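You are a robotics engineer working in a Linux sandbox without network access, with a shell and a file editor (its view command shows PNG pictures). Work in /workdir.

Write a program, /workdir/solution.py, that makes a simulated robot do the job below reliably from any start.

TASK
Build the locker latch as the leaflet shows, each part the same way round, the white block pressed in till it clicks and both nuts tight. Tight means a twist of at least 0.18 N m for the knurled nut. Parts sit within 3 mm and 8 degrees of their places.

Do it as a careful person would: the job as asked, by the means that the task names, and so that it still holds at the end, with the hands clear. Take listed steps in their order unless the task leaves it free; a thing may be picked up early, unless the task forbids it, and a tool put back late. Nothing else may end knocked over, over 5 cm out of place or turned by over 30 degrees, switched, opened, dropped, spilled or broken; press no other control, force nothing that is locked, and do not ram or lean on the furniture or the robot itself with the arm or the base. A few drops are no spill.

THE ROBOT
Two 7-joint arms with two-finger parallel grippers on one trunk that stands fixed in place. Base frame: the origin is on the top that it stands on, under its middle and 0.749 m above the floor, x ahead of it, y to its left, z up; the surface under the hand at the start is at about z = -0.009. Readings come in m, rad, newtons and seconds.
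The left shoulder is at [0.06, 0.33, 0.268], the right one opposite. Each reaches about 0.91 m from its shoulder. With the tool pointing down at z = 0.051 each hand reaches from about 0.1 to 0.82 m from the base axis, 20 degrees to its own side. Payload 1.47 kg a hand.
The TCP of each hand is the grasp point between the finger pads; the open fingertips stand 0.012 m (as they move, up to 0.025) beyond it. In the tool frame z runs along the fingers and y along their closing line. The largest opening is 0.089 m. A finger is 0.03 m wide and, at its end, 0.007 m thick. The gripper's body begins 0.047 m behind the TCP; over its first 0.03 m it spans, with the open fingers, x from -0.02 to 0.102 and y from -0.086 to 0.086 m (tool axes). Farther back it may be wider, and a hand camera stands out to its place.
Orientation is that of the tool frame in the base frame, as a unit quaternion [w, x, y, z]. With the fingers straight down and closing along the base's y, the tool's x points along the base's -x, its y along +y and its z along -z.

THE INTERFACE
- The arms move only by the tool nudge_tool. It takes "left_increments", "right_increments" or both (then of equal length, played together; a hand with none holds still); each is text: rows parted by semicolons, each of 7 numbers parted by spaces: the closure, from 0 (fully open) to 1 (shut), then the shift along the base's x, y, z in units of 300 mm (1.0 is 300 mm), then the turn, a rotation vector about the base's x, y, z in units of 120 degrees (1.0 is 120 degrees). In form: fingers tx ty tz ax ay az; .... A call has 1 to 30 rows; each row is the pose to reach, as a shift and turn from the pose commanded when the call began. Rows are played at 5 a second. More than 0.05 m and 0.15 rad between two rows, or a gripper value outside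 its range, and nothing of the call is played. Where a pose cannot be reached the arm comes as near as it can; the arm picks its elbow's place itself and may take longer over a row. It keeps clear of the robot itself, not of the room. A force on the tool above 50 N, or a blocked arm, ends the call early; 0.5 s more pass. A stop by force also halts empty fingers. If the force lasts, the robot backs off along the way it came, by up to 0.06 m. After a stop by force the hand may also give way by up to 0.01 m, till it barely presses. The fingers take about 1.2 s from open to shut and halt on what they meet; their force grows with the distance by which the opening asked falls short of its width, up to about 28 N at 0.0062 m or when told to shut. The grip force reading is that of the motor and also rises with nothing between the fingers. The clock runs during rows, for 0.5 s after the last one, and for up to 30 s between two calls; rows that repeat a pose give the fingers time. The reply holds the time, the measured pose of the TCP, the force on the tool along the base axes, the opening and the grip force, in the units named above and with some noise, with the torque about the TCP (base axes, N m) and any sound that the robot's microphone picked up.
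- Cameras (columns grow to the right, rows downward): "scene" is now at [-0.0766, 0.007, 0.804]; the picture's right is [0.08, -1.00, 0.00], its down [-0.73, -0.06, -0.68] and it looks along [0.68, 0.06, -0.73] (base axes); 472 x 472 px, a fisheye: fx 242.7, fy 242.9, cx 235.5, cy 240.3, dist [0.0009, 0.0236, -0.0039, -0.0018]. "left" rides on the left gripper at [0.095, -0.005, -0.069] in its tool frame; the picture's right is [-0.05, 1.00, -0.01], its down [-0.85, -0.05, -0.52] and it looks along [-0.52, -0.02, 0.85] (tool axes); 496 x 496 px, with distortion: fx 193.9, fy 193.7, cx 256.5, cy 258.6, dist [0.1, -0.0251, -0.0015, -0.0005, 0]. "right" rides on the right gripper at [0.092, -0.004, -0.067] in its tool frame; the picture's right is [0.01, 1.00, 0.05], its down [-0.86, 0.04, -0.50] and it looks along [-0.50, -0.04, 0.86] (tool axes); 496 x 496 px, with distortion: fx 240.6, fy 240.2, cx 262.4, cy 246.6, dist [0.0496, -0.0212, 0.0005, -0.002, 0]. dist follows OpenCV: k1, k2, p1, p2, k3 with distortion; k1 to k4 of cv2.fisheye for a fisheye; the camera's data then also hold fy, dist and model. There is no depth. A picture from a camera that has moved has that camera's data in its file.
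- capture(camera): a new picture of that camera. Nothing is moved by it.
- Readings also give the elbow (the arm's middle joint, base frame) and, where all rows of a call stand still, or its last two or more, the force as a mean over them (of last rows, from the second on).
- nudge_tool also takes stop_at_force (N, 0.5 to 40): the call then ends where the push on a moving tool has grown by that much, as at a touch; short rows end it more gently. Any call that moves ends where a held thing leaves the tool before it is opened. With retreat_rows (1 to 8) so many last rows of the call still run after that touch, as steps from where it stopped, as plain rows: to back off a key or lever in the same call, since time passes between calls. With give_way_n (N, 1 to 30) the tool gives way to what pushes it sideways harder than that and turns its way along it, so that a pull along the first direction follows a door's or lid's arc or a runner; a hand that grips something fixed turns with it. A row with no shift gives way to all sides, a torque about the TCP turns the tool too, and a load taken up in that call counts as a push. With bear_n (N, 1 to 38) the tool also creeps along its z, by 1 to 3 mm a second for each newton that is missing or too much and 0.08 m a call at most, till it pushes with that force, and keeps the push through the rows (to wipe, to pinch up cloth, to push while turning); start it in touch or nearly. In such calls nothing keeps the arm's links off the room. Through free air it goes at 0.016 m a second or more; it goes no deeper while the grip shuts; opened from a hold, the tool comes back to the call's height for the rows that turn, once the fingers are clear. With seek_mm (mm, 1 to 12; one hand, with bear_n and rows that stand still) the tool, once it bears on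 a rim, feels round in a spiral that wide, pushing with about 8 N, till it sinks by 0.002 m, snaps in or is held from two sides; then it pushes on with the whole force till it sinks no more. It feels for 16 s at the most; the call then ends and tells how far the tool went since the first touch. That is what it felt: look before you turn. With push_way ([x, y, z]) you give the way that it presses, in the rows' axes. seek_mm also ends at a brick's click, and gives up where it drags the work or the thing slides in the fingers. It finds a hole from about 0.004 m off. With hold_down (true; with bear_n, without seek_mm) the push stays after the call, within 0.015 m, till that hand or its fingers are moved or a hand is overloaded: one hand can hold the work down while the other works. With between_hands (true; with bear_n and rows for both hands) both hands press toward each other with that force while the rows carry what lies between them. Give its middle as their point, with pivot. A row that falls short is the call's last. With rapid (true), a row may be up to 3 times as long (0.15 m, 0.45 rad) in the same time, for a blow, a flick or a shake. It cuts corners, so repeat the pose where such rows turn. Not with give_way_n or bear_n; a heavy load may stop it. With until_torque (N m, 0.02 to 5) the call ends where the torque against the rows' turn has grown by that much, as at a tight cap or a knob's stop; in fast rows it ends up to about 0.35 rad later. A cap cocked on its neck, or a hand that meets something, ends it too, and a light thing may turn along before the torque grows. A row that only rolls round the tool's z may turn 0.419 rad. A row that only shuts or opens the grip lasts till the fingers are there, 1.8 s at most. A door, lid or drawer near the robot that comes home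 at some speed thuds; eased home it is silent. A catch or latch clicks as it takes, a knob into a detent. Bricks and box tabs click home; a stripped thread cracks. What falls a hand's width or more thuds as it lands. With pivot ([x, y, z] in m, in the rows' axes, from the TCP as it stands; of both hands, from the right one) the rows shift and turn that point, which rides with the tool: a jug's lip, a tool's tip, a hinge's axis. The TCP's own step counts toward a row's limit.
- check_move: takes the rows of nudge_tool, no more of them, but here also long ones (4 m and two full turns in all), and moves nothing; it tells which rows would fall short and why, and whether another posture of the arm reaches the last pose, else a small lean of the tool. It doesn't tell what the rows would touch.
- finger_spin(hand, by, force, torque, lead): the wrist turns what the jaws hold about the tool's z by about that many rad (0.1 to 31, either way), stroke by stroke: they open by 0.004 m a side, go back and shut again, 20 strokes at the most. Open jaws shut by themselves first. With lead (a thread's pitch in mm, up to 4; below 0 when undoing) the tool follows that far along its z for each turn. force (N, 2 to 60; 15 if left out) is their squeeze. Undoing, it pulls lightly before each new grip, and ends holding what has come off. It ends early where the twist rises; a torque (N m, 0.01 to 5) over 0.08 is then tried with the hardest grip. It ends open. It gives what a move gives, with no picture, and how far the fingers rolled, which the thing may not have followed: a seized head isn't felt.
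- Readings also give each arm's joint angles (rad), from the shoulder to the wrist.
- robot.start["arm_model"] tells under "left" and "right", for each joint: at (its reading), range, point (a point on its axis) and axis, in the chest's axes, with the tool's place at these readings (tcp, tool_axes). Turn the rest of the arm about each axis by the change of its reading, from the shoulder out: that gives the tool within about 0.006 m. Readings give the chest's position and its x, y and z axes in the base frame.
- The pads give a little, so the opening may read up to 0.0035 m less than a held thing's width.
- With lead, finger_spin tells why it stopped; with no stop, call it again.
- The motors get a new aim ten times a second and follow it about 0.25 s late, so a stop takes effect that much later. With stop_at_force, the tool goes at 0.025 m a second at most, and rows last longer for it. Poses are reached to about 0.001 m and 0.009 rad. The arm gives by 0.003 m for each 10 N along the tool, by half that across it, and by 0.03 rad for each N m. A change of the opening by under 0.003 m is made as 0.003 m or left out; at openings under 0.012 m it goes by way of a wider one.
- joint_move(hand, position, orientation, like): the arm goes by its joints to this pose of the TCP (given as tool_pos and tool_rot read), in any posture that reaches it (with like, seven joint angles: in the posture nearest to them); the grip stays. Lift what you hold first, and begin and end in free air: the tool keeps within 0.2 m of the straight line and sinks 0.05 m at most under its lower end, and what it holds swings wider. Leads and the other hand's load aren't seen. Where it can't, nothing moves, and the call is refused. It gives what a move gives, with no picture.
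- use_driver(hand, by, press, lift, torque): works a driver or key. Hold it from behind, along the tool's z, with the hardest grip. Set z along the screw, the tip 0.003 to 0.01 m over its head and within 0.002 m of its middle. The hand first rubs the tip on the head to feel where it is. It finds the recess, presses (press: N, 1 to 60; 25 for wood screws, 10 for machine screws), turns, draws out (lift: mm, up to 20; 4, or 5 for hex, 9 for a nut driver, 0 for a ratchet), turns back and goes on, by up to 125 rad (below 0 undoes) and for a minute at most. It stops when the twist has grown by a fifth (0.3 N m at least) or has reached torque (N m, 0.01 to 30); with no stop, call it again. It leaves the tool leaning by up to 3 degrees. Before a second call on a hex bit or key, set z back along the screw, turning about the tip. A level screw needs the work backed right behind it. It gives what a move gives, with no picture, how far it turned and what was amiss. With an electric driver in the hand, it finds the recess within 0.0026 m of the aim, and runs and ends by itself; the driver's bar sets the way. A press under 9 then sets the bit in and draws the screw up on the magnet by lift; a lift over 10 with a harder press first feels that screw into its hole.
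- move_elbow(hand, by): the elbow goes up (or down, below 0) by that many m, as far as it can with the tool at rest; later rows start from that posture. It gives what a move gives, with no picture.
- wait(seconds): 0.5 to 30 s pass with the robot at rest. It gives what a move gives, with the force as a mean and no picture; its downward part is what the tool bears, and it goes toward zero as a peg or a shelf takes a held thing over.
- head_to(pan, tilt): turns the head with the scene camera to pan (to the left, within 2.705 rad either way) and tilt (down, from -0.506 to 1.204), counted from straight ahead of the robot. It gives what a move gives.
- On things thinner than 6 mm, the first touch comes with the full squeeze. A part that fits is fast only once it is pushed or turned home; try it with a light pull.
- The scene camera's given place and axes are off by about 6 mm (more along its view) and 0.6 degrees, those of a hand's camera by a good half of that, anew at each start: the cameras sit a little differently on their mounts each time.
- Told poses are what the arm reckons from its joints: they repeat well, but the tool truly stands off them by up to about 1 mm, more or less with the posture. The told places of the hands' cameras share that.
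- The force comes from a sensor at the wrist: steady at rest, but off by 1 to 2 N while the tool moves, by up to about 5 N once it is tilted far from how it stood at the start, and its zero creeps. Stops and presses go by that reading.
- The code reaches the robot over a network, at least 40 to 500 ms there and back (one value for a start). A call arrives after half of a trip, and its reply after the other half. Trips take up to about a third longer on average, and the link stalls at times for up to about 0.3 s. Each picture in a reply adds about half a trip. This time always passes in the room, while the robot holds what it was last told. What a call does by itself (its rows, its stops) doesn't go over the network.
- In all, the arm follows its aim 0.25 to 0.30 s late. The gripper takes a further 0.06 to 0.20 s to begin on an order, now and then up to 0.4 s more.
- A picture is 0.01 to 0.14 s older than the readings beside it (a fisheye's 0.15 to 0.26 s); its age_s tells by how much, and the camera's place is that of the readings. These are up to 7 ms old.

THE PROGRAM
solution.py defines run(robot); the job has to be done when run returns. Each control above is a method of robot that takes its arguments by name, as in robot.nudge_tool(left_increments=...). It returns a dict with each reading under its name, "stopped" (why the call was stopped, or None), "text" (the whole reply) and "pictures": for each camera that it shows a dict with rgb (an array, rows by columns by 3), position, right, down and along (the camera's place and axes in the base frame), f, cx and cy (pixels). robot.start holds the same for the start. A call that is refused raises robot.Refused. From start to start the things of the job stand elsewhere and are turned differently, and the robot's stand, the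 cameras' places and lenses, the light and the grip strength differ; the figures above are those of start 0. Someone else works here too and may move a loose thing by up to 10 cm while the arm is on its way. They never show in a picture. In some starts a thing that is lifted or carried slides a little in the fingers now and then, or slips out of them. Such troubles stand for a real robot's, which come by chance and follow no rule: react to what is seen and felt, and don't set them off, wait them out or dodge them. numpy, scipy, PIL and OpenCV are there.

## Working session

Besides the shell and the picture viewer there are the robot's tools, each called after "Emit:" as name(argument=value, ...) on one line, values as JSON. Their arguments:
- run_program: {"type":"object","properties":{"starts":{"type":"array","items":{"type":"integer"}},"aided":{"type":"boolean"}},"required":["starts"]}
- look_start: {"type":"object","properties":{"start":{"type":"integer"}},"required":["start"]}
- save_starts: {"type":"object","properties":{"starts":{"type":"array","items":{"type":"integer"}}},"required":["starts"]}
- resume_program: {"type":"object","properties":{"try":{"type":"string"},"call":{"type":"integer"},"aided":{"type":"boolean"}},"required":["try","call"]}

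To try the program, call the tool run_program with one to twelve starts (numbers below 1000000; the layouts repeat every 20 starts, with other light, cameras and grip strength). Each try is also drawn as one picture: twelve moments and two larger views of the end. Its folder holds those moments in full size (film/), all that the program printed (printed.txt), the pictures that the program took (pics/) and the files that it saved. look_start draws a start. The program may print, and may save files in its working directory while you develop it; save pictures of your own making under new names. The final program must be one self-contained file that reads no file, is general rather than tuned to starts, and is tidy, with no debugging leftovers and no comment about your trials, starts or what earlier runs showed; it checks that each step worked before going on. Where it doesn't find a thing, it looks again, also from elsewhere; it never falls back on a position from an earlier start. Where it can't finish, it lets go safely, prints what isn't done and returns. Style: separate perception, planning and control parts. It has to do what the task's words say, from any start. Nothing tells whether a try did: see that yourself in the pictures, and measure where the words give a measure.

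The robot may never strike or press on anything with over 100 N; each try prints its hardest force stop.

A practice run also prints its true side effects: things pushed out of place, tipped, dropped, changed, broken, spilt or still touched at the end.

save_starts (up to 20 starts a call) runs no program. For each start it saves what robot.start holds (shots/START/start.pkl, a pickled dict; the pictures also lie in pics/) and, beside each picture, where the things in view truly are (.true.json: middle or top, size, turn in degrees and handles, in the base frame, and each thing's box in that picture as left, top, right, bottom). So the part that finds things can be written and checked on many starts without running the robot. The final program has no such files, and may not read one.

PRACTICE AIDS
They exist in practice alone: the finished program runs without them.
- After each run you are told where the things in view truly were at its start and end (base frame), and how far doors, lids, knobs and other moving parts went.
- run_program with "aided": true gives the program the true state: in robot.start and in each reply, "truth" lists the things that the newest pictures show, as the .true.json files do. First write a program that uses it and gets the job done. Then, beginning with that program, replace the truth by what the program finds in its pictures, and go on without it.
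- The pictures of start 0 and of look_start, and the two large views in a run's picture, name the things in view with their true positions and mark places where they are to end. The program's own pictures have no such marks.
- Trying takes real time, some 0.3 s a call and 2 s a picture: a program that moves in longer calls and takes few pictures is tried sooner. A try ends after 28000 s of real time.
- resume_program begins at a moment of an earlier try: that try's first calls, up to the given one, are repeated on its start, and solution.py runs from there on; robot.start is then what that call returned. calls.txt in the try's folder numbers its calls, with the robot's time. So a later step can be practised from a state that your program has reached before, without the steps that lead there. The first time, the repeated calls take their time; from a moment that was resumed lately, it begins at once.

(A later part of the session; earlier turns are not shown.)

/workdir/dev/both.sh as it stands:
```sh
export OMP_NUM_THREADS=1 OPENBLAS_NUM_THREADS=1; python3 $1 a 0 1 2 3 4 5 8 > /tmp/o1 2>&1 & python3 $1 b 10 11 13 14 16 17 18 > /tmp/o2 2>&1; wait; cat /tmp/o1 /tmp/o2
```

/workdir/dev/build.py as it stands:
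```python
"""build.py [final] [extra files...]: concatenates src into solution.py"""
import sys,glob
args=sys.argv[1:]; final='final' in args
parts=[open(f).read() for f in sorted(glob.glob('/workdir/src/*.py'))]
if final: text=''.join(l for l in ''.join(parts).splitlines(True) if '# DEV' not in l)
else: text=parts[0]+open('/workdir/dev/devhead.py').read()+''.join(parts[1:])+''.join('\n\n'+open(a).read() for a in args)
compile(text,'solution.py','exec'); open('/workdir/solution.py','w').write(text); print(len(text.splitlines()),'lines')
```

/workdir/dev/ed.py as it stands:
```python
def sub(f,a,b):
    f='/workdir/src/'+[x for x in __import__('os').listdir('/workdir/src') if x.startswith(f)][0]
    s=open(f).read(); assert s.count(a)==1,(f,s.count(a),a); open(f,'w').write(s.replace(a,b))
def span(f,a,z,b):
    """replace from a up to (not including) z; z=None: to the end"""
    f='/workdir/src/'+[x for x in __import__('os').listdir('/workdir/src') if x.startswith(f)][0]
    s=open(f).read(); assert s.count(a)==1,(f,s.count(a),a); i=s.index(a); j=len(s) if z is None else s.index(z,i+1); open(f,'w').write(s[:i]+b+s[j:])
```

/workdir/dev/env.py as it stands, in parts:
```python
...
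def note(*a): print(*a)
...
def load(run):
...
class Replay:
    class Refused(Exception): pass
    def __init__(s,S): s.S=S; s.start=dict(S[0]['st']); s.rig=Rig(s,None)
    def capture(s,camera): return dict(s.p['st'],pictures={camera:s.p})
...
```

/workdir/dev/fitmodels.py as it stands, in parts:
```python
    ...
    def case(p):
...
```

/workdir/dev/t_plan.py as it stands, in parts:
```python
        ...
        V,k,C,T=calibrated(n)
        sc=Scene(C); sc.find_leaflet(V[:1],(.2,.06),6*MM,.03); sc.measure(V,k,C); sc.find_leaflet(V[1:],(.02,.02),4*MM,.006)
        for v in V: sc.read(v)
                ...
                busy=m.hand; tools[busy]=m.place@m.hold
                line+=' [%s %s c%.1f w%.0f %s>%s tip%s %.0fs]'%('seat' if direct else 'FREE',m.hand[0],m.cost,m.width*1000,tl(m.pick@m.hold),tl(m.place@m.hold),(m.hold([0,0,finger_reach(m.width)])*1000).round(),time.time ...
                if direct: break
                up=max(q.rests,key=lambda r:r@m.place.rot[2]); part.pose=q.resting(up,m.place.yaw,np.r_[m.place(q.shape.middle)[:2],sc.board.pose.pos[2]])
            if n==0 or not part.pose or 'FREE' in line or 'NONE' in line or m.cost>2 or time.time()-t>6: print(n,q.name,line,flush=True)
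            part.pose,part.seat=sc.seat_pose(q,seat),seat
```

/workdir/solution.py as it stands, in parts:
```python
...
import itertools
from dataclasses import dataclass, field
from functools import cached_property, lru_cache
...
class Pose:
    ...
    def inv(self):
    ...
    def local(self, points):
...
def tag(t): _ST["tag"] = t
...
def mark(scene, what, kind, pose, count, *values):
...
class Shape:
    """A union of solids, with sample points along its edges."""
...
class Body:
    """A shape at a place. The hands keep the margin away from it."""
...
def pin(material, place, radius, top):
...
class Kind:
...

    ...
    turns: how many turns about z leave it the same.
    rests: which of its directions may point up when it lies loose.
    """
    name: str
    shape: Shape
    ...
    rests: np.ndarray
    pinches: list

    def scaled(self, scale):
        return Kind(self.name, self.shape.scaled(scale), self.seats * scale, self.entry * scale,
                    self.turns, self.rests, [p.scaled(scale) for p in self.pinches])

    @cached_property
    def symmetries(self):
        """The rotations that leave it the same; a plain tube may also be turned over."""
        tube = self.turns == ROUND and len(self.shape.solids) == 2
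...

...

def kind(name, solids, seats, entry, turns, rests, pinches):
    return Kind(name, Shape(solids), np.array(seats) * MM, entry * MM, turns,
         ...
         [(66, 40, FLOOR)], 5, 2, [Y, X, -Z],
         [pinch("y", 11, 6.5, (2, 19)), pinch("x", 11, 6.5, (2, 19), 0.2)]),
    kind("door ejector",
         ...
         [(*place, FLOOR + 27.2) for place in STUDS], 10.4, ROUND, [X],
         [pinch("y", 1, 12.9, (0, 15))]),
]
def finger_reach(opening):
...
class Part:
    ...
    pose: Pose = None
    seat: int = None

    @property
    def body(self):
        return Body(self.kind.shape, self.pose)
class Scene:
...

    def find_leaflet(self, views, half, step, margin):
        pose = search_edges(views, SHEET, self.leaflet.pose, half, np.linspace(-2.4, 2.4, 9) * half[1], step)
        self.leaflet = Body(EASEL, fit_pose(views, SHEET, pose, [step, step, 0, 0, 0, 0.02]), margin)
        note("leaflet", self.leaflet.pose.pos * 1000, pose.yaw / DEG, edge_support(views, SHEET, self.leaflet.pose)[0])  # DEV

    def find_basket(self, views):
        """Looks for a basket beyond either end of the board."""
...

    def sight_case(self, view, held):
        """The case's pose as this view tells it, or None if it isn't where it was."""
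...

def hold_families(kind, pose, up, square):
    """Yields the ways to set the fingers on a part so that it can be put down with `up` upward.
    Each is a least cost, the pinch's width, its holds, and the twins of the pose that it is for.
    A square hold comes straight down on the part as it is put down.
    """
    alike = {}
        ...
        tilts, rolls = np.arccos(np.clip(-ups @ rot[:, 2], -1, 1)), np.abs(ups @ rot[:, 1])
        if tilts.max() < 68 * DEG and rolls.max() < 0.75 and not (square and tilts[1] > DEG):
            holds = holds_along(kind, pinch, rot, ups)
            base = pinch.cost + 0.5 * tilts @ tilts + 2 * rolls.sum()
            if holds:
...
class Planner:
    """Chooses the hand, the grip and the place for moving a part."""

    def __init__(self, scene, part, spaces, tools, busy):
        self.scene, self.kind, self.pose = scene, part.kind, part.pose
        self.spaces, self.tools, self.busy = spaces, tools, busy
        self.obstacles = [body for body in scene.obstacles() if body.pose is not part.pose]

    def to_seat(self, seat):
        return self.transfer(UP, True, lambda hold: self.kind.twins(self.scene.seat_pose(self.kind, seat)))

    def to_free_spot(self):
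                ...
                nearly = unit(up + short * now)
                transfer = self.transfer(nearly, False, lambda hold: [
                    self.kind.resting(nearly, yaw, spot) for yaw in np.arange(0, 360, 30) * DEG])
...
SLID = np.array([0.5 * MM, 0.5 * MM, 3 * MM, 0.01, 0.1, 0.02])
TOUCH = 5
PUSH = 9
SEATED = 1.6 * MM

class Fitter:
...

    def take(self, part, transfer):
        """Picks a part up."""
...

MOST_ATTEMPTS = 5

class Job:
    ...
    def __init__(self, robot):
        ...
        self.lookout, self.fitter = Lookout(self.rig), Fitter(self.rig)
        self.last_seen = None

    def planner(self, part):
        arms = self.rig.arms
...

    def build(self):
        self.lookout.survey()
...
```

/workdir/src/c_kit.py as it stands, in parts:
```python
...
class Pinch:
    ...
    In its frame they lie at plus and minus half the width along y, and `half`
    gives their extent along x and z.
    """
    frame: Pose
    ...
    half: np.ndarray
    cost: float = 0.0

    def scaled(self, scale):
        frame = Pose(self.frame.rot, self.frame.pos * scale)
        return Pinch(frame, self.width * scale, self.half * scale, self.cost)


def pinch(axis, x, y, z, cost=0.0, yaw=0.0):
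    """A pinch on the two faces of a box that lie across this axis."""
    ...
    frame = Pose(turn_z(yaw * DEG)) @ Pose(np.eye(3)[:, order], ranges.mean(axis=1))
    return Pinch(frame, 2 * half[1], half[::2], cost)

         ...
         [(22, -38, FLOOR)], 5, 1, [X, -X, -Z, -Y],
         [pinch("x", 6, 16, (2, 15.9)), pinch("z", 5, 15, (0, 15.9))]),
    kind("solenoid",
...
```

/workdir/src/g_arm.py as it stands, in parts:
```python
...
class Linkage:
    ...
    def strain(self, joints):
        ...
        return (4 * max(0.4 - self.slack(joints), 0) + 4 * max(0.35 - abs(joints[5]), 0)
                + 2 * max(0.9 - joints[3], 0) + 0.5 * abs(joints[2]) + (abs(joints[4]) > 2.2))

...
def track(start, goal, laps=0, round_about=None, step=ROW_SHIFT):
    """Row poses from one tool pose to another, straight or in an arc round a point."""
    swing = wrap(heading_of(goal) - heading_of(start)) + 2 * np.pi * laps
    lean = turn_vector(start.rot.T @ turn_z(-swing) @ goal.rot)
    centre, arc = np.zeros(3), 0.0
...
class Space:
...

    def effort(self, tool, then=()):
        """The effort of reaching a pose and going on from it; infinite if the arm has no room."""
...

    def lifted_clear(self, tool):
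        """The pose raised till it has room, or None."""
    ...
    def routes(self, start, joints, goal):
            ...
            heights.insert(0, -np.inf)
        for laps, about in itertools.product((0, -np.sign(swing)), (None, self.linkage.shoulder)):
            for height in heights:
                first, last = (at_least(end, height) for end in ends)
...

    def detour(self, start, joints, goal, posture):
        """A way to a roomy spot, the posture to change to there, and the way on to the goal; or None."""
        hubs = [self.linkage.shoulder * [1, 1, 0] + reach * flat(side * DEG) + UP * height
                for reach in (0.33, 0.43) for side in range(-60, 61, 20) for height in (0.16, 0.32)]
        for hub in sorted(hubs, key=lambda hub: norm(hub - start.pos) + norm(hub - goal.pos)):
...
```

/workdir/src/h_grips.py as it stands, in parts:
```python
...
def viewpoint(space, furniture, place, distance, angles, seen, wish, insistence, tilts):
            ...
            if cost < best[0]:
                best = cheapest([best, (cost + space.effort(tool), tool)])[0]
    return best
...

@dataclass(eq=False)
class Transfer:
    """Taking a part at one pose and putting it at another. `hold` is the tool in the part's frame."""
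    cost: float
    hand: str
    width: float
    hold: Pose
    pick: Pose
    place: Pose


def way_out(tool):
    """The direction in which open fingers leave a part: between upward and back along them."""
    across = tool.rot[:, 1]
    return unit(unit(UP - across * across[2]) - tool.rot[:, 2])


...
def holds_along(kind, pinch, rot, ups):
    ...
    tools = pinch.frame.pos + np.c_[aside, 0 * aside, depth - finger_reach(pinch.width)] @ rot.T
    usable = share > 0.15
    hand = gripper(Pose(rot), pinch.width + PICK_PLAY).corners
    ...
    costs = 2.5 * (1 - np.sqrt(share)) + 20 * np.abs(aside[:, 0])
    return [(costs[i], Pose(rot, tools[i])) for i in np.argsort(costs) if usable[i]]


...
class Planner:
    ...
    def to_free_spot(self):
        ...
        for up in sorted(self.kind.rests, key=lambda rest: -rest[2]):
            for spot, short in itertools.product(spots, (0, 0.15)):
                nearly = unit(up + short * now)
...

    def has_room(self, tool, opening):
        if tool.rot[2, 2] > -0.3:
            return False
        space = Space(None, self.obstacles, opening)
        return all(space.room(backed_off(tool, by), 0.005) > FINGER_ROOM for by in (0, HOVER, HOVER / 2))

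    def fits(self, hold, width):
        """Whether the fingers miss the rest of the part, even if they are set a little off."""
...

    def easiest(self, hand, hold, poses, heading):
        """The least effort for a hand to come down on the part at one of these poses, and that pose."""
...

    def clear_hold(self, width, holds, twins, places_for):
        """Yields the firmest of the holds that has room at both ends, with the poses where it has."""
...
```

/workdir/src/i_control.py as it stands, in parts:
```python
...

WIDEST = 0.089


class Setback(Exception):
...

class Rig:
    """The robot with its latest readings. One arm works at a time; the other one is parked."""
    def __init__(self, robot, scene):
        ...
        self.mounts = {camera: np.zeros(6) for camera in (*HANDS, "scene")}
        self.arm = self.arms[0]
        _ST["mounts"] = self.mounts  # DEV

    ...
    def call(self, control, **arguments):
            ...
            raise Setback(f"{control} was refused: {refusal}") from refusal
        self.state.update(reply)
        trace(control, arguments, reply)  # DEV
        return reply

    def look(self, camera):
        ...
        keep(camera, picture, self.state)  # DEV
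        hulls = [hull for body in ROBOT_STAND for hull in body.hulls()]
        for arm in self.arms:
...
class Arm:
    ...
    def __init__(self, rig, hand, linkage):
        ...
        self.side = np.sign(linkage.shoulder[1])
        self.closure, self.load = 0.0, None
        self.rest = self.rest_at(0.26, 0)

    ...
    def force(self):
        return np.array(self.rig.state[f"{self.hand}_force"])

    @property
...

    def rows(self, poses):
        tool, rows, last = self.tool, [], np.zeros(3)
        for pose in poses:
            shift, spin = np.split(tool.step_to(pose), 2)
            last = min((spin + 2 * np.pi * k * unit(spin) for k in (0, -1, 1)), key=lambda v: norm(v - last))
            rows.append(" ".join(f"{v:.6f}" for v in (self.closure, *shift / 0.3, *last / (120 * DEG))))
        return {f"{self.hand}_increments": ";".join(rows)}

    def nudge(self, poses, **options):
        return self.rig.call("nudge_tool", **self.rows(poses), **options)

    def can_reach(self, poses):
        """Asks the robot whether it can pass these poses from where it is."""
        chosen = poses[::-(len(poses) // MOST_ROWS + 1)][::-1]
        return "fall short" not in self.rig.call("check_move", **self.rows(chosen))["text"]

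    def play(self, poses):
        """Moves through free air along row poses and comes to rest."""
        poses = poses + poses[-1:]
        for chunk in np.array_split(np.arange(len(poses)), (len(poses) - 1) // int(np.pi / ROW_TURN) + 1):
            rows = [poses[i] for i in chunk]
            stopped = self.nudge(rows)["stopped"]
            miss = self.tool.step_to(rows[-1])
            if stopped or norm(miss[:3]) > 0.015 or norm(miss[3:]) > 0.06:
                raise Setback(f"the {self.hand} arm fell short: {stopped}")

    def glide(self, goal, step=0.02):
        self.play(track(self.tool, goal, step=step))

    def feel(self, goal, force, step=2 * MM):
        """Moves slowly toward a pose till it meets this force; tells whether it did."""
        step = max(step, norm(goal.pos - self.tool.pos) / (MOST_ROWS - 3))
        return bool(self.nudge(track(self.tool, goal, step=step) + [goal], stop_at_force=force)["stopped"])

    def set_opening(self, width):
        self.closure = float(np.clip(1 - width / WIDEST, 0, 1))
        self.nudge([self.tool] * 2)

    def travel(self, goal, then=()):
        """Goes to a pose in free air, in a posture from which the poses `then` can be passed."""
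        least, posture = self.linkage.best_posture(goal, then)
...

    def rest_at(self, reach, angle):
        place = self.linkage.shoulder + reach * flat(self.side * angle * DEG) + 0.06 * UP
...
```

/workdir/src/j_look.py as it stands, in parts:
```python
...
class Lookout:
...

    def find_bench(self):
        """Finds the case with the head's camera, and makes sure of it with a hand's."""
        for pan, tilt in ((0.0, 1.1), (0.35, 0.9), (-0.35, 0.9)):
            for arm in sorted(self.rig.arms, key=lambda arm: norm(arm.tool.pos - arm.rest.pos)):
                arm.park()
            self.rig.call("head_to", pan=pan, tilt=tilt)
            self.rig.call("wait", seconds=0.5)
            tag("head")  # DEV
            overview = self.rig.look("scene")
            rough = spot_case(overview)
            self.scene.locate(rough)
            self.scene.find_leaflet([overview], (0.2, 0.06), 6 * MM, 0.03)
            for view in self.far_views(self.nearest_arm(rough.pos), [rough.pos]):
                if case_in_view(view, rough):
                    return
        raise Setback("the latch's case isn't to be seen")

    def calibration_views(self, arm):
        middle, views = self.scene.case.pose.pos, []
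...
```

```bash
cd /workdir && python3 - <<'EOF'
exec(open('dev/ed.py').read())
sub('i_','hulls = [hull for body in ROBOT_STAND for hull in body.hulls()]','hulls = [hull[hull[:, 2] < 0.4] for body in ROBOT_STAND for hull in body.hulls()]')
sub('g_','(abs(joints[4]) > 2.2))','(joints[5] < 0))')
sub('c_','''    gives their extent along x and z.
    """''','''    gives their extent along x and z. The pads have to cover a `least` share of them.
    """''')
sub('c_','''    cost: float = 0.0

    def scaled''','''    cost: float
    least: float

    def scaled''')
sub('c_','self.half * scale, self.cost)','self.half * scale, self.cost, self.least)')
sub('c_','cost=0.0, yaw=0.0):','cost=0.0, yaw=0.0, least=0.15):')
sub('c_','half[::2], cost)','half[::2], cost, least)')
sub('c_','''[pinch("x", 6, 16, (2, 15.9)), pinch("z", 5, 15, (0, 15.9))]),''','''[pinch("x", 6, 16, (2, 15.9)), pinch("z", 5, 15, (0, 15.9)),
          pinch("y", 1, (-26.1, 16), (9.4, 11.4), 1.0, least=0.4)]),''')
span('h_','@dataclass(eq=False)\nclass Transfer','def way_out','''@dataclass(eq=False)
class Transfer:
    """Taking a part at one pose and putting it at another.

    `hold` is the tool in the part's frame, `way` roughly the tool's poses between the two.
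    """
    cost: float
    hand: str = None
    width: float = None
    hold: Pose = None
    pick: Pose = None
    place: Pose = None
    way: list = None


''')
sub('h_','usable = share > 0.15','usable = share > pinch.least')
sub('h_','''    return [(costs[i], Pose(rot, tools[i])) for i in np.argsort(costs) if usable[i]]
''','''    order = [i for i in np.argsort(costs) if usable[i]]
    if kind.turns == ROUND:  # turning the hand makes room as well as shifting it would
        order = [i for k, i in enumerate(order) if depth[i] not in depth[order[:k]]]
    return [(costs[i], Pose(rot, tools[i])) for i in order]
''')
sub('h_','itertools.product(spots, (0, 0.15))','itertools.product(spots, (0, 0.15, 0.35))')
span('h_','    def has_room(','    def fits(','''    def has_room(self, tool, opening):
        """Whether the hand has room at a pose and on its way out of it."""
        space, hover = Space(None, self.obstacles, opening), backed_off(tool)
        poses = tool, hover, backed_off(tool, HOVER / 2), hover.raised(HOVER), hover.raised(2 * HOVER)
        return tool.rot[2, 2] < -0.3 and all(space.room(pose, 0.005) > FINGER_ROOM for pose in poses)

''')
span('h_','    def easiest(','    def clear_hold(','''    @staticmethod
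    def easiest(hold, poses, heading, judge):
        """The least effort for holding the part at one of these poses, that pose and its way."""
        best = np.inf, None, None
        for cost, pose in cheapest((0.1 * abs(wrap(heading_of(pose @ hold) - heading)), pose) for pose in poses):
            if cost + 0.25 < best[0]:
                effort, way = judge(pose @ hold)
                best = cheapest([best, (cost + effort, pose, way)])[0]
        return best

    def transfer(self, up, square, places_for):
        """The best transfer that ends with the part's direction `up` upward, or None."""
        best = Transfer(14)
        for least, width, holds, twins in cheapest(hold_families(self.kind, self.pose, up, square))[:80]:
            if least + 0.3 > best.cost:
                break
            for cost, hold, picks, places in self.clear_hold(width, holds, twins, places_for):
                for hand, space in self.spaces.items():
                    first, pick, posture = self.easiest(hold, picks, heading_of(self.tools[hand]),
                                                        lambda tool: space.approach(backed_off(tool), [tool]))
                    first += cost + 0.4 * (hand != self.busy)
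                    if first < best.cost:
                        second, place, way = self.easiest(hold, places, heading_of(pick @ hold),
                                                          lambda tool: space.carry(pick @ hold, posture, tool))
                        if first + second < best.cost:
                            best = Transfer(first + second, hand, width, hold, pick, place, way)
        return best if best.hand else None

''')
sub('h_','cost + space.effort(tool), tool)','cost + space.approach(tool)[0], tool)')
span('g_','    def effort(self, tool, then=()):','    def lifted_clear','''    def approach(self, tool, then=()):
        """The effort and the posture for reaching a pose and going on from it, if the arm has room."""
        effort, posture = self.linkage.best_posture(tool, then)
        return (effort, posture) if posture is not None and self.limbs_clear(posture) else (np.inf, None)

    def carry(self, start, joints, goal):
        """The effort and a rough way from one low pose to another. A change of posture costs much."""
        effort = self.approach(goal.raised(0.04), [goal])[0]
        if effort < np.inf:
            for laps, about in self.manners(start, goal):
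                way = [start, *track(start.raised(0.06), goal.raised(0.06), laps, about)[1::2], goal.raised(0.06), goal]
                passed = self.linkage.follow(joints, way)
                if passed and self.limbs_clear(passed[-1]):
                    return max(map(self.linkage.strain, passed[len(passed) // 3:])), way
        return effort + 4, [start]

    def manners(self, start, goal):
        """Turning the short or the long way, going straight or round the shoulder."""
        swing = wrap(heading_of(goal) - heading_of(start))
        return itertools.product((0, -np.sign(swing)), (None, self.linkage.shoulder))

''')
sub('g_','''        swing = wrap(heading_of(goal) - heading_of(start))
        low =''','        low =')
sub('g_','''        for laps, about in itertools.product((0, -np.sign(swing)), (None, self.linkage.shoulder)):
            for height''','''        for laps, about in self.manners(start, goal):
            for height''')
sub('g_','def detour(self, start, joints, goal, posture):','def detour(self, start, joints, goal, posture, height):')
sub('g_',' for height in (0.16, 0.32)]',']')
span('i_','    def rows(self, poses):','    def rest_at','''    def rows(self, poses):
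        aim, rows, last = self.aim, [], np.zeros(3)
        for pose in poses:
            shift, spin = np.split(aim.step_to(pose), 2)
            last = min((spin + 2 * np.pi * k * unit(spin) for k in (0, -1, 1)), key=lambda v: norm(v - last))
            rows.append(" ".join(f"{v:.6f}" for v in (self.closure, *shift / 0.3, *last / (120 * DEG))))
        return {f"{self.hand}_increments": ";".join(rows)}

    def nudge(self, poses, **options):
        """Plays row poses; tells why they were stopped, if they were."""
        stopped = self.rig.call("nudge_tool", **self.rows(poses), **options)["stopped"]
        miss = self.tool.step_to(poses[-1])
        usual = not stopped and norm(miss[:3]) < 1.5 * MM and norm(miss[3:]) < 0.015
        self.lag = miss * (0.7 if usual else 0)
        if stopped and "left the tool" in stopped:
            raise Slip("it slipped out of the fingers")
        return stopped

    def can_reach(self, poses):
        """Asks the robot whether it can pass these poses from where it is."""
        chosen = poses[::-(len(poses) // MOST_ROWS + 1)][::-1]
        return "fall short" not in self.rig.call("check_move", **self.rows(chosen))["text"]

    def play(self, poses):
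        """Moves through free air along row poses and comes to rest."""
        poses = poses + poses[-1:]
        for chunk in np.array_split(np.arange(len(poses)), (len(poses) - 1) // int(np.pi / ROW_TURN) + 1):
            rows = [poses[i] for i in chunk]
            stopped = self.nudge(rows)
            miss = self.tool.step_to(rows[-1])
            if stopped or norm(miss[:3]) > 0.015 or norm(miss[3:]) > 0.06:
                note("   miss", miss * 1000, self.joints)  # DEV
                raise Setback(f"the {self.hand} arm fell short: {stopped}")
        self.tare = self.tare + self.force

    def glide(self, goal, step=0.02):
        self.play(track(self.tool, goal, step=step))

    def feel(self, goal, force, step=1.5 * MM):
        """Moves slowly toward a pose till it meets this force; tells whether it did."""
        step = max(step, norm(goal.pos - self.tool.pos) / (MOST_ROWS - 3))
        stopped = self.nudge(track(self.tool, goal, step=step) + [goal], stop_at_force=force)
        return bool(stopped) or norm(self.force) > force

    def bear(self, force, steps, until=lambda: False):
        """Goes down in small steps till it pushes with this force, yielding to forces from the side."""
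        for _ in range(steps):
            if self.force[2] > force or until():
                break
            step = self.force * [1, 1, 0] * GIVE / 2 - UP * np.clip((force - self.force[2]) * GIVE, 0.7 * MM, 1.2 * MM)
            if self.nudge([self.aim.shifted(step)] * 2):
                break
            note("   bear", self.tool.pos * 1000, self.force)  # DEV

    def ease(self):
        """Backs off till it barely presses."""
        for _ in range(3):
            if norm(self.force) > 3:
                self.nudge([self.aim.shifted(self.force * [0.3, 0.3, 1] * GIVE)] * 2)

    def set_opening(self, width):
        self.closure = float(np.clip(1 - width / WIDEST, 0, 1))
        self.nudge([self.aim] * 2)

    def travel(self, goal, then=()):
        """Goes to a pose in free air, in a posture from which the poses `then` can be passed."""
        least, posture = self.linkage.best_posture(goal, then)
        if posture is None:
            raise Setback(f"the {self.hand} arm doesn't reach there")
        most = least + (3.0 if self.load else 0.6)
        for poses, reached in self.space.routes(self.tool, self.joints, goal):
            if self.linkage.effort(reached, then) < most and self.can_reach(poses):
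                self.play(poses)
                note("   drift", self.joints - reached) if np.abs(self.joints - reached).max() > 0.3 else None  # DEV
                if self.linkage.effort(self.joints, then) < most + 0.4:
                    return
                break
        note("swing", self.hand, bool(self.load), self.joints, posture)  # DEV
        for height in (0.18, 0.32, 0.42):
            if detour := self.space.detour(self.tool, self.joints, goal, posture, height):
                there, between, onward = detour
                self.play(there)
                if self.swing(onward[0], between):
                    self.play(onward)
                    return
        raise Setback(f"the {self.hand} arm has no clear way there")

    def swing(self, goal, posture):
        """Goes by the joints to a pose in this posture; tells whether it could."""
        x, y, z, w = Rotation.from_matrix(goal.rot).as_quat().tolist()
        try:
            self.rig.call("joint_move", hand=self.hand, position=goal.pos.tolist(),
                          orientation=[w, x, y, z], like=posture.tolist())
        except Setback:
            return False
        self.lag = np.zeros(6)
        return norm(self.tool.step_to(goal)) < 0.03

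''')
sub('i_','''WIDEST = 0.089
''','''WIDEST = 0.089
GIVE = 0.2 * MM  # how far the arm yields to one newton
''')
sub('i_','''class Rig:''','''class Slip(Setback):
    """The load has left the fingers."""


class Rig:''')
sub('i_','''        self.closure, self.load = 0.0, None
''','''        self.closure, self.load, self.lag, self.tare = 0.0, None, np.zeros(6), np.zeros(3)
''')
sub('i_','''        return np.array(self.rig.state[f"{self.hand}_force"])
''','''        """The force on the tool beyond what it last read in free air."""
        return np.array(self.rig.state[f"{self.hand}_force"]) - self.tare

    @property
    def aim(self):
        """The commanded pose, which the tool misses by a little."""
        return self.tool.stepped(self.lag)
''')
sub('i_','''        self.state.update(reply)
''','''        self.state.update(reply)
        self.clicks += any(sound in str(reply.get("heard")) for sound in ("click", "snap"))
''')
sub('i_','        self.arm = self.arms[0]\n','        self.arm, self.clicks = self.arms[0], 0\n')
EOF
rm dev/sc*.pkl; sed -i 's/sc=Scene(C);/sc=Scene(); sc.locate(C);/' dev/t_plan.py dev/t_find.py; sed -i 's/s.rig=Rig(s,None)/s.rig=Rig(s,Scene())/' dev/env.py; sed -i "s/if n==0 or not part.pose/if not part.pose/; s/ tip%s %.0fs/ %.0fs/; s/,(m.hold(\[0,0,finger_reach(m.width)\])\*1000).round()//" dev/t_plan.py; bash dev/both.sh dev/t_plan.py | cut -c1-200
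```

```text
0 terminal block  [FREE r c3.2 w21 184/60/0>149/-30/0 2s] [seat r c0.8 w21 149/0/0>166/0/0 3s]
0 brass bush  [seat l c2.2 w11 254/0/0>136/0/0 3s]
0 latch claw  [FREE l c1.6 w23 -48/-30/0>270/-29/0 1s] [seat l c1.6 w23 270/0/0>76/0/0 0s]
1 terminal block  [FREE l c4.9 w21 93/-24/0>60/65/0 2s] [seat l c0.9 w21 59/0/0>-7/0/0 3s]
1 door ejector  [FREE r c1.6 w40 -4/0/0>0/0/0 4s] [FREE r c2.0 w40 0/55/0>-60/-15/0 1s] [seat r c1.4 w11 29/0/0>172/0/0 1s]
1 brass bush  [seat l c2.0 w11 255/0/0>247/0/0 4s]
1 latch pawl  [seat l c2.7 w17 167/0/0>82/0/0 2s]
1 latch claw  [seat l c2.2 w22 109/0/0>262/0/0 0s]
2 terminal block  [FREE r c3.5 w21 64/-15/0>0/66/0 0s] [seat r c0.8 w21 0/0/0>-6/0/0 3s]
2 spacer  [FREE r c3.0 w13 -48/-39/0>0/49/0 6s] [seat r c0.5 w13 0/0/0>-6/0/0 2s]
3 terminal block  [FREE l c3.1 w21 -50/-25/0>89/65/0 2s] [seat l c0.9 w13 0/0/0>82/0/0 3s]
3 spacer  [seat r c2.6 w13 -75/0/0>-67/0/0 4s]
4 terminal block  [FREE l c3.7 w21 194/-29/0>119/59/0 1s] [seat l c1.0 w21 119/0/0>186/0/0 3s]
4 latch pawl  [seat l c2.6 w17 -89/0/0>96/0/0 2s]
4 spacer  [seat r c2.5 w13 92/0/0>186/0/0 5s]
5 terminal block  [FREE l c3.9 w21 110/-25/0>270/65/0 0s] [seat l c0.9 w21 270/0/0>-13/0/0 2s]
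5 brass bush  [seat l c2.2 w11 -15/0/0>-13/0/0 3s]
5 knurled nut  [seat r c3.5 w24 172/-46/0>-88/0/0 10s]
8 terminal block  [FREE l c3.0 w21 -56/59/0>-30/-30/0 2s] [seat l c0.8 w21 -30/0/0>12/0/0 3s]
8 door ejector  [seat r c2.2 w12 100/0/0>192/0/0 1s]
10 terminal block  [FREE l c3.9 w21 268/55/0>240/-35/0 2s] [seat l c0.9 w21 240/0/0>-32/0/0 2s]
10 latch claw  [FREE l c4.4 w51 53/55/0>62/-15/3 13s] [FREE l c3.7 w51 65/-14/3>60/66/0 0s] [seat r c1.4 w22 150/0/0>57/0/0 0s]
11 terminal block  [FREE l c2.9 w21 185/59/0>210/-30/0 2s] [seat l c0.9 w13 119/0/0>94/0/0 3s]
11 door ejector  [FREE r c1.3 w12 44/9/0>30/9/0 3s] [seat r c0.9 w12 30/0/0>4/0/0 1s]
11 brass bush  [seat l c4.7 w12 90/-1/0>94/0/0 2s]
11 brass bush  [FREE l c4.4 w18 177/42/14>270/-35/0 7s] [FREE l c2.6 w18 270/54/0>270/-23/0 1s] [FREE l c2.4 w12 89/66/0>90/-26/0 1s]
13 terminal block  [FREE l c2.7 w21 236/54/0>240/-35/0 1s] [seat l c0.9 w13 -30/0/0>256/0/0 3s]
13 latch pawl  [seat l c2.9 w17 39/0/0>256/0/0 2s]
13 spacer  [FREE l c0.7 w14 17/-10/0>30/-9/0 3s] [seat l c0.5 w14 30/0/0>31/0/0 3s]
14 relay circuit  [FREE r c3.1 w15 62/40/13>0/60/0 1s] [seat r c0.8 w15 0/0/0>-81/0/0 1s]
14 terminal block  [FREE r c2.9 w21 -67/-24/0>0/65/0 2s] [seat r c0.8 w21 0/0/0>8/0/0 2s]
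14 door ejector  [FREE r c1.7 w39 17/-20/0>29/-20/0 2s] [FREE r c2.8 w39 29/59/0>29/-21/0 0s] [seat r c1.3 w11 119/0/0>8/0/0 1s]
14 knurled nut  [FREE l c0.9 w24 239/24/0>239/25/0 11s] [seat l c0.4 w24 239/0/0>233/0/0 0s]
16 terminal block  [FREE r c7.2 w20 -53/-15/0>89/66/0 0s] [seat r c1.0 w20 89/0/0>0/0/0 2s]
16 solenoid 
16 brass bush  [FREE r c0.3 w11 0/-4/0>0/-4/0 1s] [seat r c0.1 w11 0/0/0>0/0/0 0s]
16 latch pawl  [seat l c2.3 w16 149/13/-9>90/0/0 0s]
17 door sensor  [seat l c2.6 w26 -2/0/0>166/0/0 1s]
17 terminal block  NONE 60s
17 brass bush  [seat l c2.3 w11 254/0/0>256/0/0 4s]
17 latch claw  [seat l c2.3 w23 255/0/0>76/0/0 0s]
18 door sensor  [seat l c2.4 w27 -88/0/0>-5/0/0 1s]
18 terminal block  [FREE l c3.0 w21 118/-29/0>89/51/0 2s] [seat l c0.9 w12 179/0/0>264/0/0 3s]
18 door ejector  [FREE r c1.3 w11 112/10/0>119/9/0 3s] [seat r c1.1 w11 119/0/0>-5/0/0 1s]
18 brass bush  [FREE r c0.3 w11 89/9/0>89/10/0 12s] [seat r c0.1 w11 89/0/0>84/0/0 0s]
18 brass bush  [FREE r c0.3 w11 89/9/0>89/10/0 12s] [seat r c0.1 w11 89/0/0>84/0/0 0s]
```

```bash
cd /workdir && python3 - <<'EOF'
exec(open('dev/ed.py').read())
sub('c_','''    rests: which of its directions may point up when it lies loose.
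''','''    rests: which of its directions may point up when it lies loose.
    fastening: "snap" or "thread" if it stands `proud` of its seat till it is pressed or turned home.
''')
span('c_','''    pinches: list

    def scaled''','    @cached_property\n    def symmetries','''    pinches: list
    fastening: str
    proud: float

    def scaled(self, scale):
        return replace(self, shape=self.shape.scaled(scale), seats=self.seats * scale, entry=self.entry * scale,
                       pinches=[p.scaled(scale) for p in self.pinches], proud=self.proud * scale)

''')
sub('a_','from dataclasses import dataclass, field','from dataclasses import dataclass, replace')
span('c_','def kind(name','\n\nX, Y, Z','''def kind(name, solids, seats, entry, turns, rests, pinches, fastening=None, proud=0):
    return Kind(name, Shape(solids), np.array(seats) * MM, entry * MM, turns,
                unit([UP, *rests]), pinches, fastening, proud * MM)
''')
sub('c_','''pinch("x", 11, 6.5, (2, 19), 0.2)]),''','''pinch("x", 11, 6.5, (2, 19), 0.2)], "snap", 1.8),''')
sub('c_','''[pinch("y", 1, 12.9, (0, 15))]),''','''[pinch("y", 1, 12.9, (0, 15))], "thread", 10),''')
sub('h_','def hold_families(kind, pose, up, square):','def hold_families(kind, pose, up, slant):')
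sub('h_','    A square hold comes straight down on the part as it is put down.\n','    As the part is put down, the hand is tilted by no more than the slant.\n')
sub('h_','and not (square and tilts[1] > DEG):','and tilts[1] < slant:')
sub('h_','base = pinch.cost + 0.5 * tilts @ tilts + 2 * rolls.sum()','base = pinch.cost + 0.5 * tilts @ tilts + 2 * rolls.sum() + (2 if slant < 1 and tilts[1] > DEG else 0)')
sub('h_','''        return self.transfer(UP, True, lambda''','''        slant = DEG if self.kind.fastening == "thread" else 16 * DEG
        return self.transfer(UP, slant, lambda''')
sub('h_','self.transfer(nearly, False, lambda','self.transfer(nearly, np.pi, lambda')
sub('h_','def transfer(self, up, square, places_for):','def transfer(self, up, slant, places_for):')
sub('h_','self.pose, up, square))[:80]','self.pose, up, slant))[:80]')
sub('h_','''    """Chooses the hand, the grip and the place for moving a part."""

    def __init__(self, scene, part, spaces, tools, busy):
        self.scene, self.kind, self.pose = scene, part.kind, part.pose
        self.spaces, self.tools, self.busy = spaces, tools, busy
''','''    """Chooses the hand, the grip and the place for moving a part; unlike the failed ones if it can."""

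    def __init__(self, scene, part, spaces, tools, busy, failed=()):
        self.scene, self.kind, self.pose = scene, part.kind, part.pose
        self.spaces, self.tools, self.busy, self.failed = spaces, tools, busy, failed
''')
sub('h_','''                    first += cost + 0.4 * (hand != self.busy)
''','''                    first += cost + 0.4 * (hand != self.busy)
                    first += sum(0.4 + 0.4 * (hand == old.hand) for old in self.failed if np.allclose(old.hold.rot, hold.rot))
''')
sub('f_','''    seat: int = None

    @property''','''    seat: int = None
    fastened: bool = False

    @property''')
sub('f_','''    def sight_case(''','''    def seated_pose(self, views, kind, seat):
        """The pose of a part that these views show in or just over its seat, the right way round; or None."""
        place = self.seat_pose(kind, seat)
        [(score, pose)] = best_of(self.refit(views, kind, place.raised(height), TIPPED)
                                  for height in np.arange(0, kind.proud + MM, 3 * MM))
        rivals = [self.refit(views, kind, other, LEVEL)[0] for other in look_alikes(kind.shape, pose)
                  if kind.turn_between(pose, other) > 1]
        shift, spin = np.split(place.step_to(pose), 2)
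        shift[2] -= np.clip(shift[2], 0, kind.proud)
        note("check", kind.name, score, max(rivals + [0]), place.step_to(pose) * 1000); mark(self, "check", kind, pose, len(views), score)  # DEV
        true = norm(shift) < 2 * MM and norm(spin[:2] if kind.turns == ROUND else spin) < 5.5 * DEG
        return pose if true and score > max([LIKELY, *rivals]) - 0.05 else None

    def sight_case(''')
sub('f_','''        note("leaflet", self.leaflet.pose.pos * 1000, pose.yaw / DEG, edge_support(views, SHEET, self.leaflet.pose)[0])  # DEV
''','''        note("leaflet", self.leaflet.pose.pos * 1000, pose.yaw / DEG, edge_support(views, SHEET, self.leaflet.pose)[0])  # DEV
        return edge_support(views, SHEET, self.leaflet.pose)[0] > 0.5
''')
sub('f_','''    def find_leaflet(self, views, half, step, margin):
''','''    def find_leaflet(self, views, half, step, margin):
        """Searches near where the leaflet should be; tells whether it is there."""
''')
span('j_','    def find_bench','    def calibration_views','''    def find_bench(self):
        """Finds the case, and the leaflet behind it, with the head's camera."""
        for arm in sorted(self.rig.arms, key=lambda arm: norm(arm.tool.pos - arm.rest.pos)):
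            arm.park()
        for pan, tilt in ((0.0, 1.1), (0.3, 0.9), (-0.3, 0.9), (0.0, 0.8)):
            self.rig.call("head_to", pan=pan, tilt=tilt)
            self.rig.call("wait", seconds=0.5)
            tag("head")  # DEV
            overview = self.rig.look("scene")
            self.scene.locate(spot_case(overview))
            if self.scene.find_leaflet([overview], (0.2, 0.06), 6 * MM, 0.03):
                return
        raise Setback("the latch's case isn't to be seen")

''')
open('src/j_look.py','a').write('''
    def finds_seated(self, part, seat):
        """Looks whether a part sits right in this seat."""
        kind, believed, part.pose = part.kind, part.pose, None
        middle = self.scene.seat_pose(kind, seat)(kind.shape.middle)
        views, pose = [], None
        for count in (2, 3):
            if not pose:
                views = self.close_views(middle, NEAR + 0.5 * kind.shape.radius, count, views)
                pose = views and self.scene.seated_pose(views, kind, seat)
        part.pose = pose or believed
        return bool(pose)
''')
span('k_','    def take(',None,'''    def grip(self, part, hold, width, way=()):
        """Sets the fingers on a part and closes them."""
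        arm, kind, self.width = self.arm, part.kind, width
        tool = part.pose @ hold
        arm.set_opening(width + PICK_PLAY)
        arm.travel(backed_off(tool), [tool, *way])
        tag("hover")  # DEV
        view, believed, part.pose = arm.look(), part.pose, None
        score, part.pose = self.scene.refit([view], kind, believed, NUDGED, 3 * MM)
        note("   hover", score, believed.step_to(part.pose) * 1000); mark(self.scene, "hover", kind, part.pose, 1, score)  # DEV
        if score < LIKELY - 0.1:
            raise Setback("it isn't where it was")
        tool = part.pose @ hold
        if not arm.feel(backed_off(tool, 4 * MM), TOUCH, 3 * MM):
            arm.feel(tool, TOUCH)
        note("   at grip", tool.step_to(arm.tool) * 1000, arm.force)  # DEV
        if norm(arm.tool.pos - tool.pos) > 3 * MM:
            raise Setback("the fingers met something")
        arm.set_opening(0)
        note("   closed", arm.opening * 1000, self.width * 1000, arm.force)  # DEV
        if not -4 * MM < arm.opening - width < 2 * MM:
            raise Setback("the fingers didn't close on it as they should")
        arm.load = Body(kind.shape, hold.inv().shifted(arm.tool.local(tool.pos) * [1, 0, 1]))

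    def take(self, part, transfer):
        """Picks a part up."""
        arm, part.pose = self.rig.use(transfer.hand), transfer.pick
        self.grip(part, transfer.hold, transfer.width, transfer.way)
        part.pose = None
        tag("gripped")  # DEV
        self.sight_load(GRIPPED)
        if arm.feel(backed_off(arm.tool), 2 * PUSH, 5 * MM):
            raise Setback("it doesn't come free")

    def let_go(self):
        """Opens the fingers a little, draws them back and opens them wide."""
        arm = self.arm
        arm.ease()
        if arm.closure == 1:
            arm.set_opening(max(self.width, arm.opening) + RELEASE_PLAY)
        arm.load = None
        hover = backed_off(arm.tool)
        clear = hover.raised(np.clip(arm.space.dip(hover), 0, 2 * HOVER))
        arm.play(track(arm.tool, hover, step=8 * MM) + track(hover, clear, step=0.02))
        if replace(arm.space, opening=WIDEST).room(arm.tool) > 0:
            arm.set_opening(WIDEST)

    def set_down(self, part, place):
        """Puts the load on open ground."""
        arm = self.arm
        arm.travel(self.tool_for(place, HOVER), [self.tool_for(place)])
        if not arm.feel(self.tool_for(place, 6 * MM), TOUCH, 4 * MM):
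            arm.feel(self.tool_for(place, -6 * MM), TOUCH - 1, MM)
        note("   set down", place.step_to(arm.carried) * 1000, arm.force)  # DEV
        part.pose = arm.carried
        self.let_go()

    def insert(self, kind, place):
        """Lowers the load into its pocket or onto its pin."""
        arm, seat = self.arm, self.scene.case.pose.inv() @ place
        arm.travel(self.tool_for(place, kind.entry + 12 * MM), [self.tool_for(place)])
        for attempt in range(3):
            tag("above")  # DEV
            view = self.sight_load(SLID)
            place = (self.scene.sight_case(view, Body(arm.load.shape, arm.carried)) or self.scene.case.pose) @ seat
            if self.lower_into(kind, place):
                return
            tag("blocked"); arm.look()  # DEV
            arm.ease()
            arm.glide(self.tool_for(place, kind.entry + 10 * MM), 5 * MM)
        raise Setback("it doesn't go in")

    def lower_into(self, kind, place):
        """Goes straight down to a seat; tells whether the load got there."""
        arm = self.arm

        def home():
            return arm.carried.pos[2] - place.pos[2] < kind.proud + SEATED

        for height, step in ((kind.entry + 2 * MM, 2 * MM), (kind.entry - 3 * MM, MM), (2 * MM, 2 * MM), (-2 * MM, MM)):
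            if height < arm.carried.pos[2] - place.pos[2] - MM:
                touched = arm.feel(self.tool_for(place, height), TOUCH, step)
                note("   lower", height * 1000, place.step_to(arm.carried) * 1000, arm.force, touched)  # DEV
                if touched and not home():
                    level = arm.tool.pos[2]
                    arm.bear(PUSH, 8, lambda: home() or arm.tool.pos[2] < level - 3.5 * MM)
                    touched = home() or arm.force[2] > PUSH
                if touched:
                    break
        return home()

    def press_home(self, part, hold):
        """Presses a part down with the shut fingertips till it clicks."""
        arm, clicks = self.arm, self.rig.clicks
        tool = Pose((part.pose @ hold).rot, part.pose(part.kind.shape.size * UP) + UP * finger_reach(0))
        arm.set_opening(0)
        arm.travel(tool.raised(0.01), [tool])
        arm.feel(tool.raised(-4 * MM), TOUCH)
        note("   touch", tool.step_to(arm.tool) * 1000, arm.force)  # DEV
        arm.bear(HARDEST, 20, lambda: self.rig.clicks > clicks)
        note("   pressed", tool.step_to(arm.tool) * 1000, arm.force)  # DEV
        part.fastened = self.rig.clicks > clicks
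        arm.ease()
        arm.glide(tool.raised(HOVER), 8 * MM)
        arm.set_opening(WIDEST)

    def tighten(self, part, place):
        """Screws the held nut down and tight."""
        arm = self.arm
        arm.ease()
        for _ in range(5):
            reply = self.rig.call("finger_spin", hand=arm.hand, by=25.0, force=15.0, torque=0.25, lead=1.0)
            note("   spun", place.step_to(arm.carried) * 1000, arm.force, arm.opening, arm.joints)  # DEV
            tag("spun"); arm.look()  # DEV
            if reply["stopped"]:
                break
        arm.lag, arm.closure = np.zeros(6), 1 - arm.opening / WIDEST
        part.fastened = True
''')
sub('k_','TOUCH = 5\nPUSH = 9\n','NUDGED = np.array([MM, MM, 0.1 * MM, 0, 0, 0.03])\nTOUCH, PUSH, HARDEST = 5, 9, 39\n')
span('l_','    def planner(','    def build(self)','''    def plan(self, part, seat):
        """The transfer that brings a part into its seat, or else to open ground, and which it is."""
        arms = self.rig.arms
        planner = Planner(self.scene, part, {arm.hand: arm.space for arm in arms},
                          {arm.hand: arm.tool for arm in arms}, self.rig.arm.hand, self.tried)
        direct = planner.to_seat(seat)
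        transfer = direct or planner.to_free_spot()
        if not transfer:
            raise Setback("no grip fits")
        note("transfer", part.kind.name, "seat" if direct else "free", transfer.hand, transfer.cost, transfer.width * 1000, transfer.hold.pos * 1000, (transfer.pick @ transfer.hold).rot[2], (transfer.place @ transfer.hold).rot[2])  # DEV
        self.tried.append(transfer)
        return transfer, bool(direct)

    def find(self, kind):
        """A loose part of this kind that has just been seen from close by, or None."""
        for misses in range(4):
            for part in self.scene.loose(kind):
                if part.pose:
                    self.last_seen = part.body.middle
                    self.lookout.inspect(part)
                    if part.pose:
                        return part
            self.lookout.search(self.last_seen, misses)
        return None

    def move(self, part, seat):
        """Moves a part once, into its seat if that can be done."""
        transfer, direct = self.plan(part, seat)
        self.fitter.take(part, transfer)
        if not direct:
            self.fitter.set_down(part, transfer.place)
            return
        clicks = self.rig.clicks
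        self.fitter.insert(part.kind, transfer.place)
        part.fastened = self.rig.clicks > clicks
        if part.kind.fastening == "thread":
            self.fitter.tighten(part, transfer.place)
        part.pose = transfer.place
        self.fitter.let_go()

    def recover(self, part, slipped):
        """After a setback, puts back what the hand still holds and gets the hand clear."""
        arm = self.rig.arm
        if arm.load and not part.pose:
            self.last_seen = np.r_[arm.carried.pos[:2], self.scene.board.pose.pos[2]]
            if not slipped:
                self.fitter.set_down(part, self.tried[-1].pick)
                return
        self.fitter.let_go()

    def build_in(self, kind, seat):
        place, part, self.tried = self.scene.seat_pose(kind, seat), None, []
        for _ in range(MOST_ATTEMPTS):
            there = part and part.pose and norm(part.pose.pos - place.pos) < 0.025 and self.lookout.finds_seated(part, seat)
            part = part if there else self.find(kind)
            if not part:
                raise Setback(f"no {kind.name} is to be found")
            try:
                if not there:
                    self.move(part, seat)
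                    continue
                if kind.fastening == "snap" and not part.fastened:
                    part.pose = kind.nearest_twin(part.pose, self.tried[-1].place)
                    self.rig.use(self.tried[-1].hand)
                    self.fitter.press_home(part, self.tried[-1].hold)
                if part.fastened or not kind.fastening:
                    part.pose, part.seat = place, seat
                    return
            except Setback as setback:
                note("SETBACK", kind.name, setback)  # DEV
                self.recover(part, isinstance(setback, Slip))
        raise Setback(f"the {kind.name} couldn't be built in")

''')
sub('l_','        self.last_seen = None\n','        self.last_seen, self.tried = None, []\n')
sub('l_','MOST_ATTEMPTS = 5','MOST_ATTEMPTS = 6')
EOF
python3 dev/build.py; python3 -m pyflakes solution.py 2>&1 | head
```

```text
2388 lines
python3.13: No module named pyflakes
```

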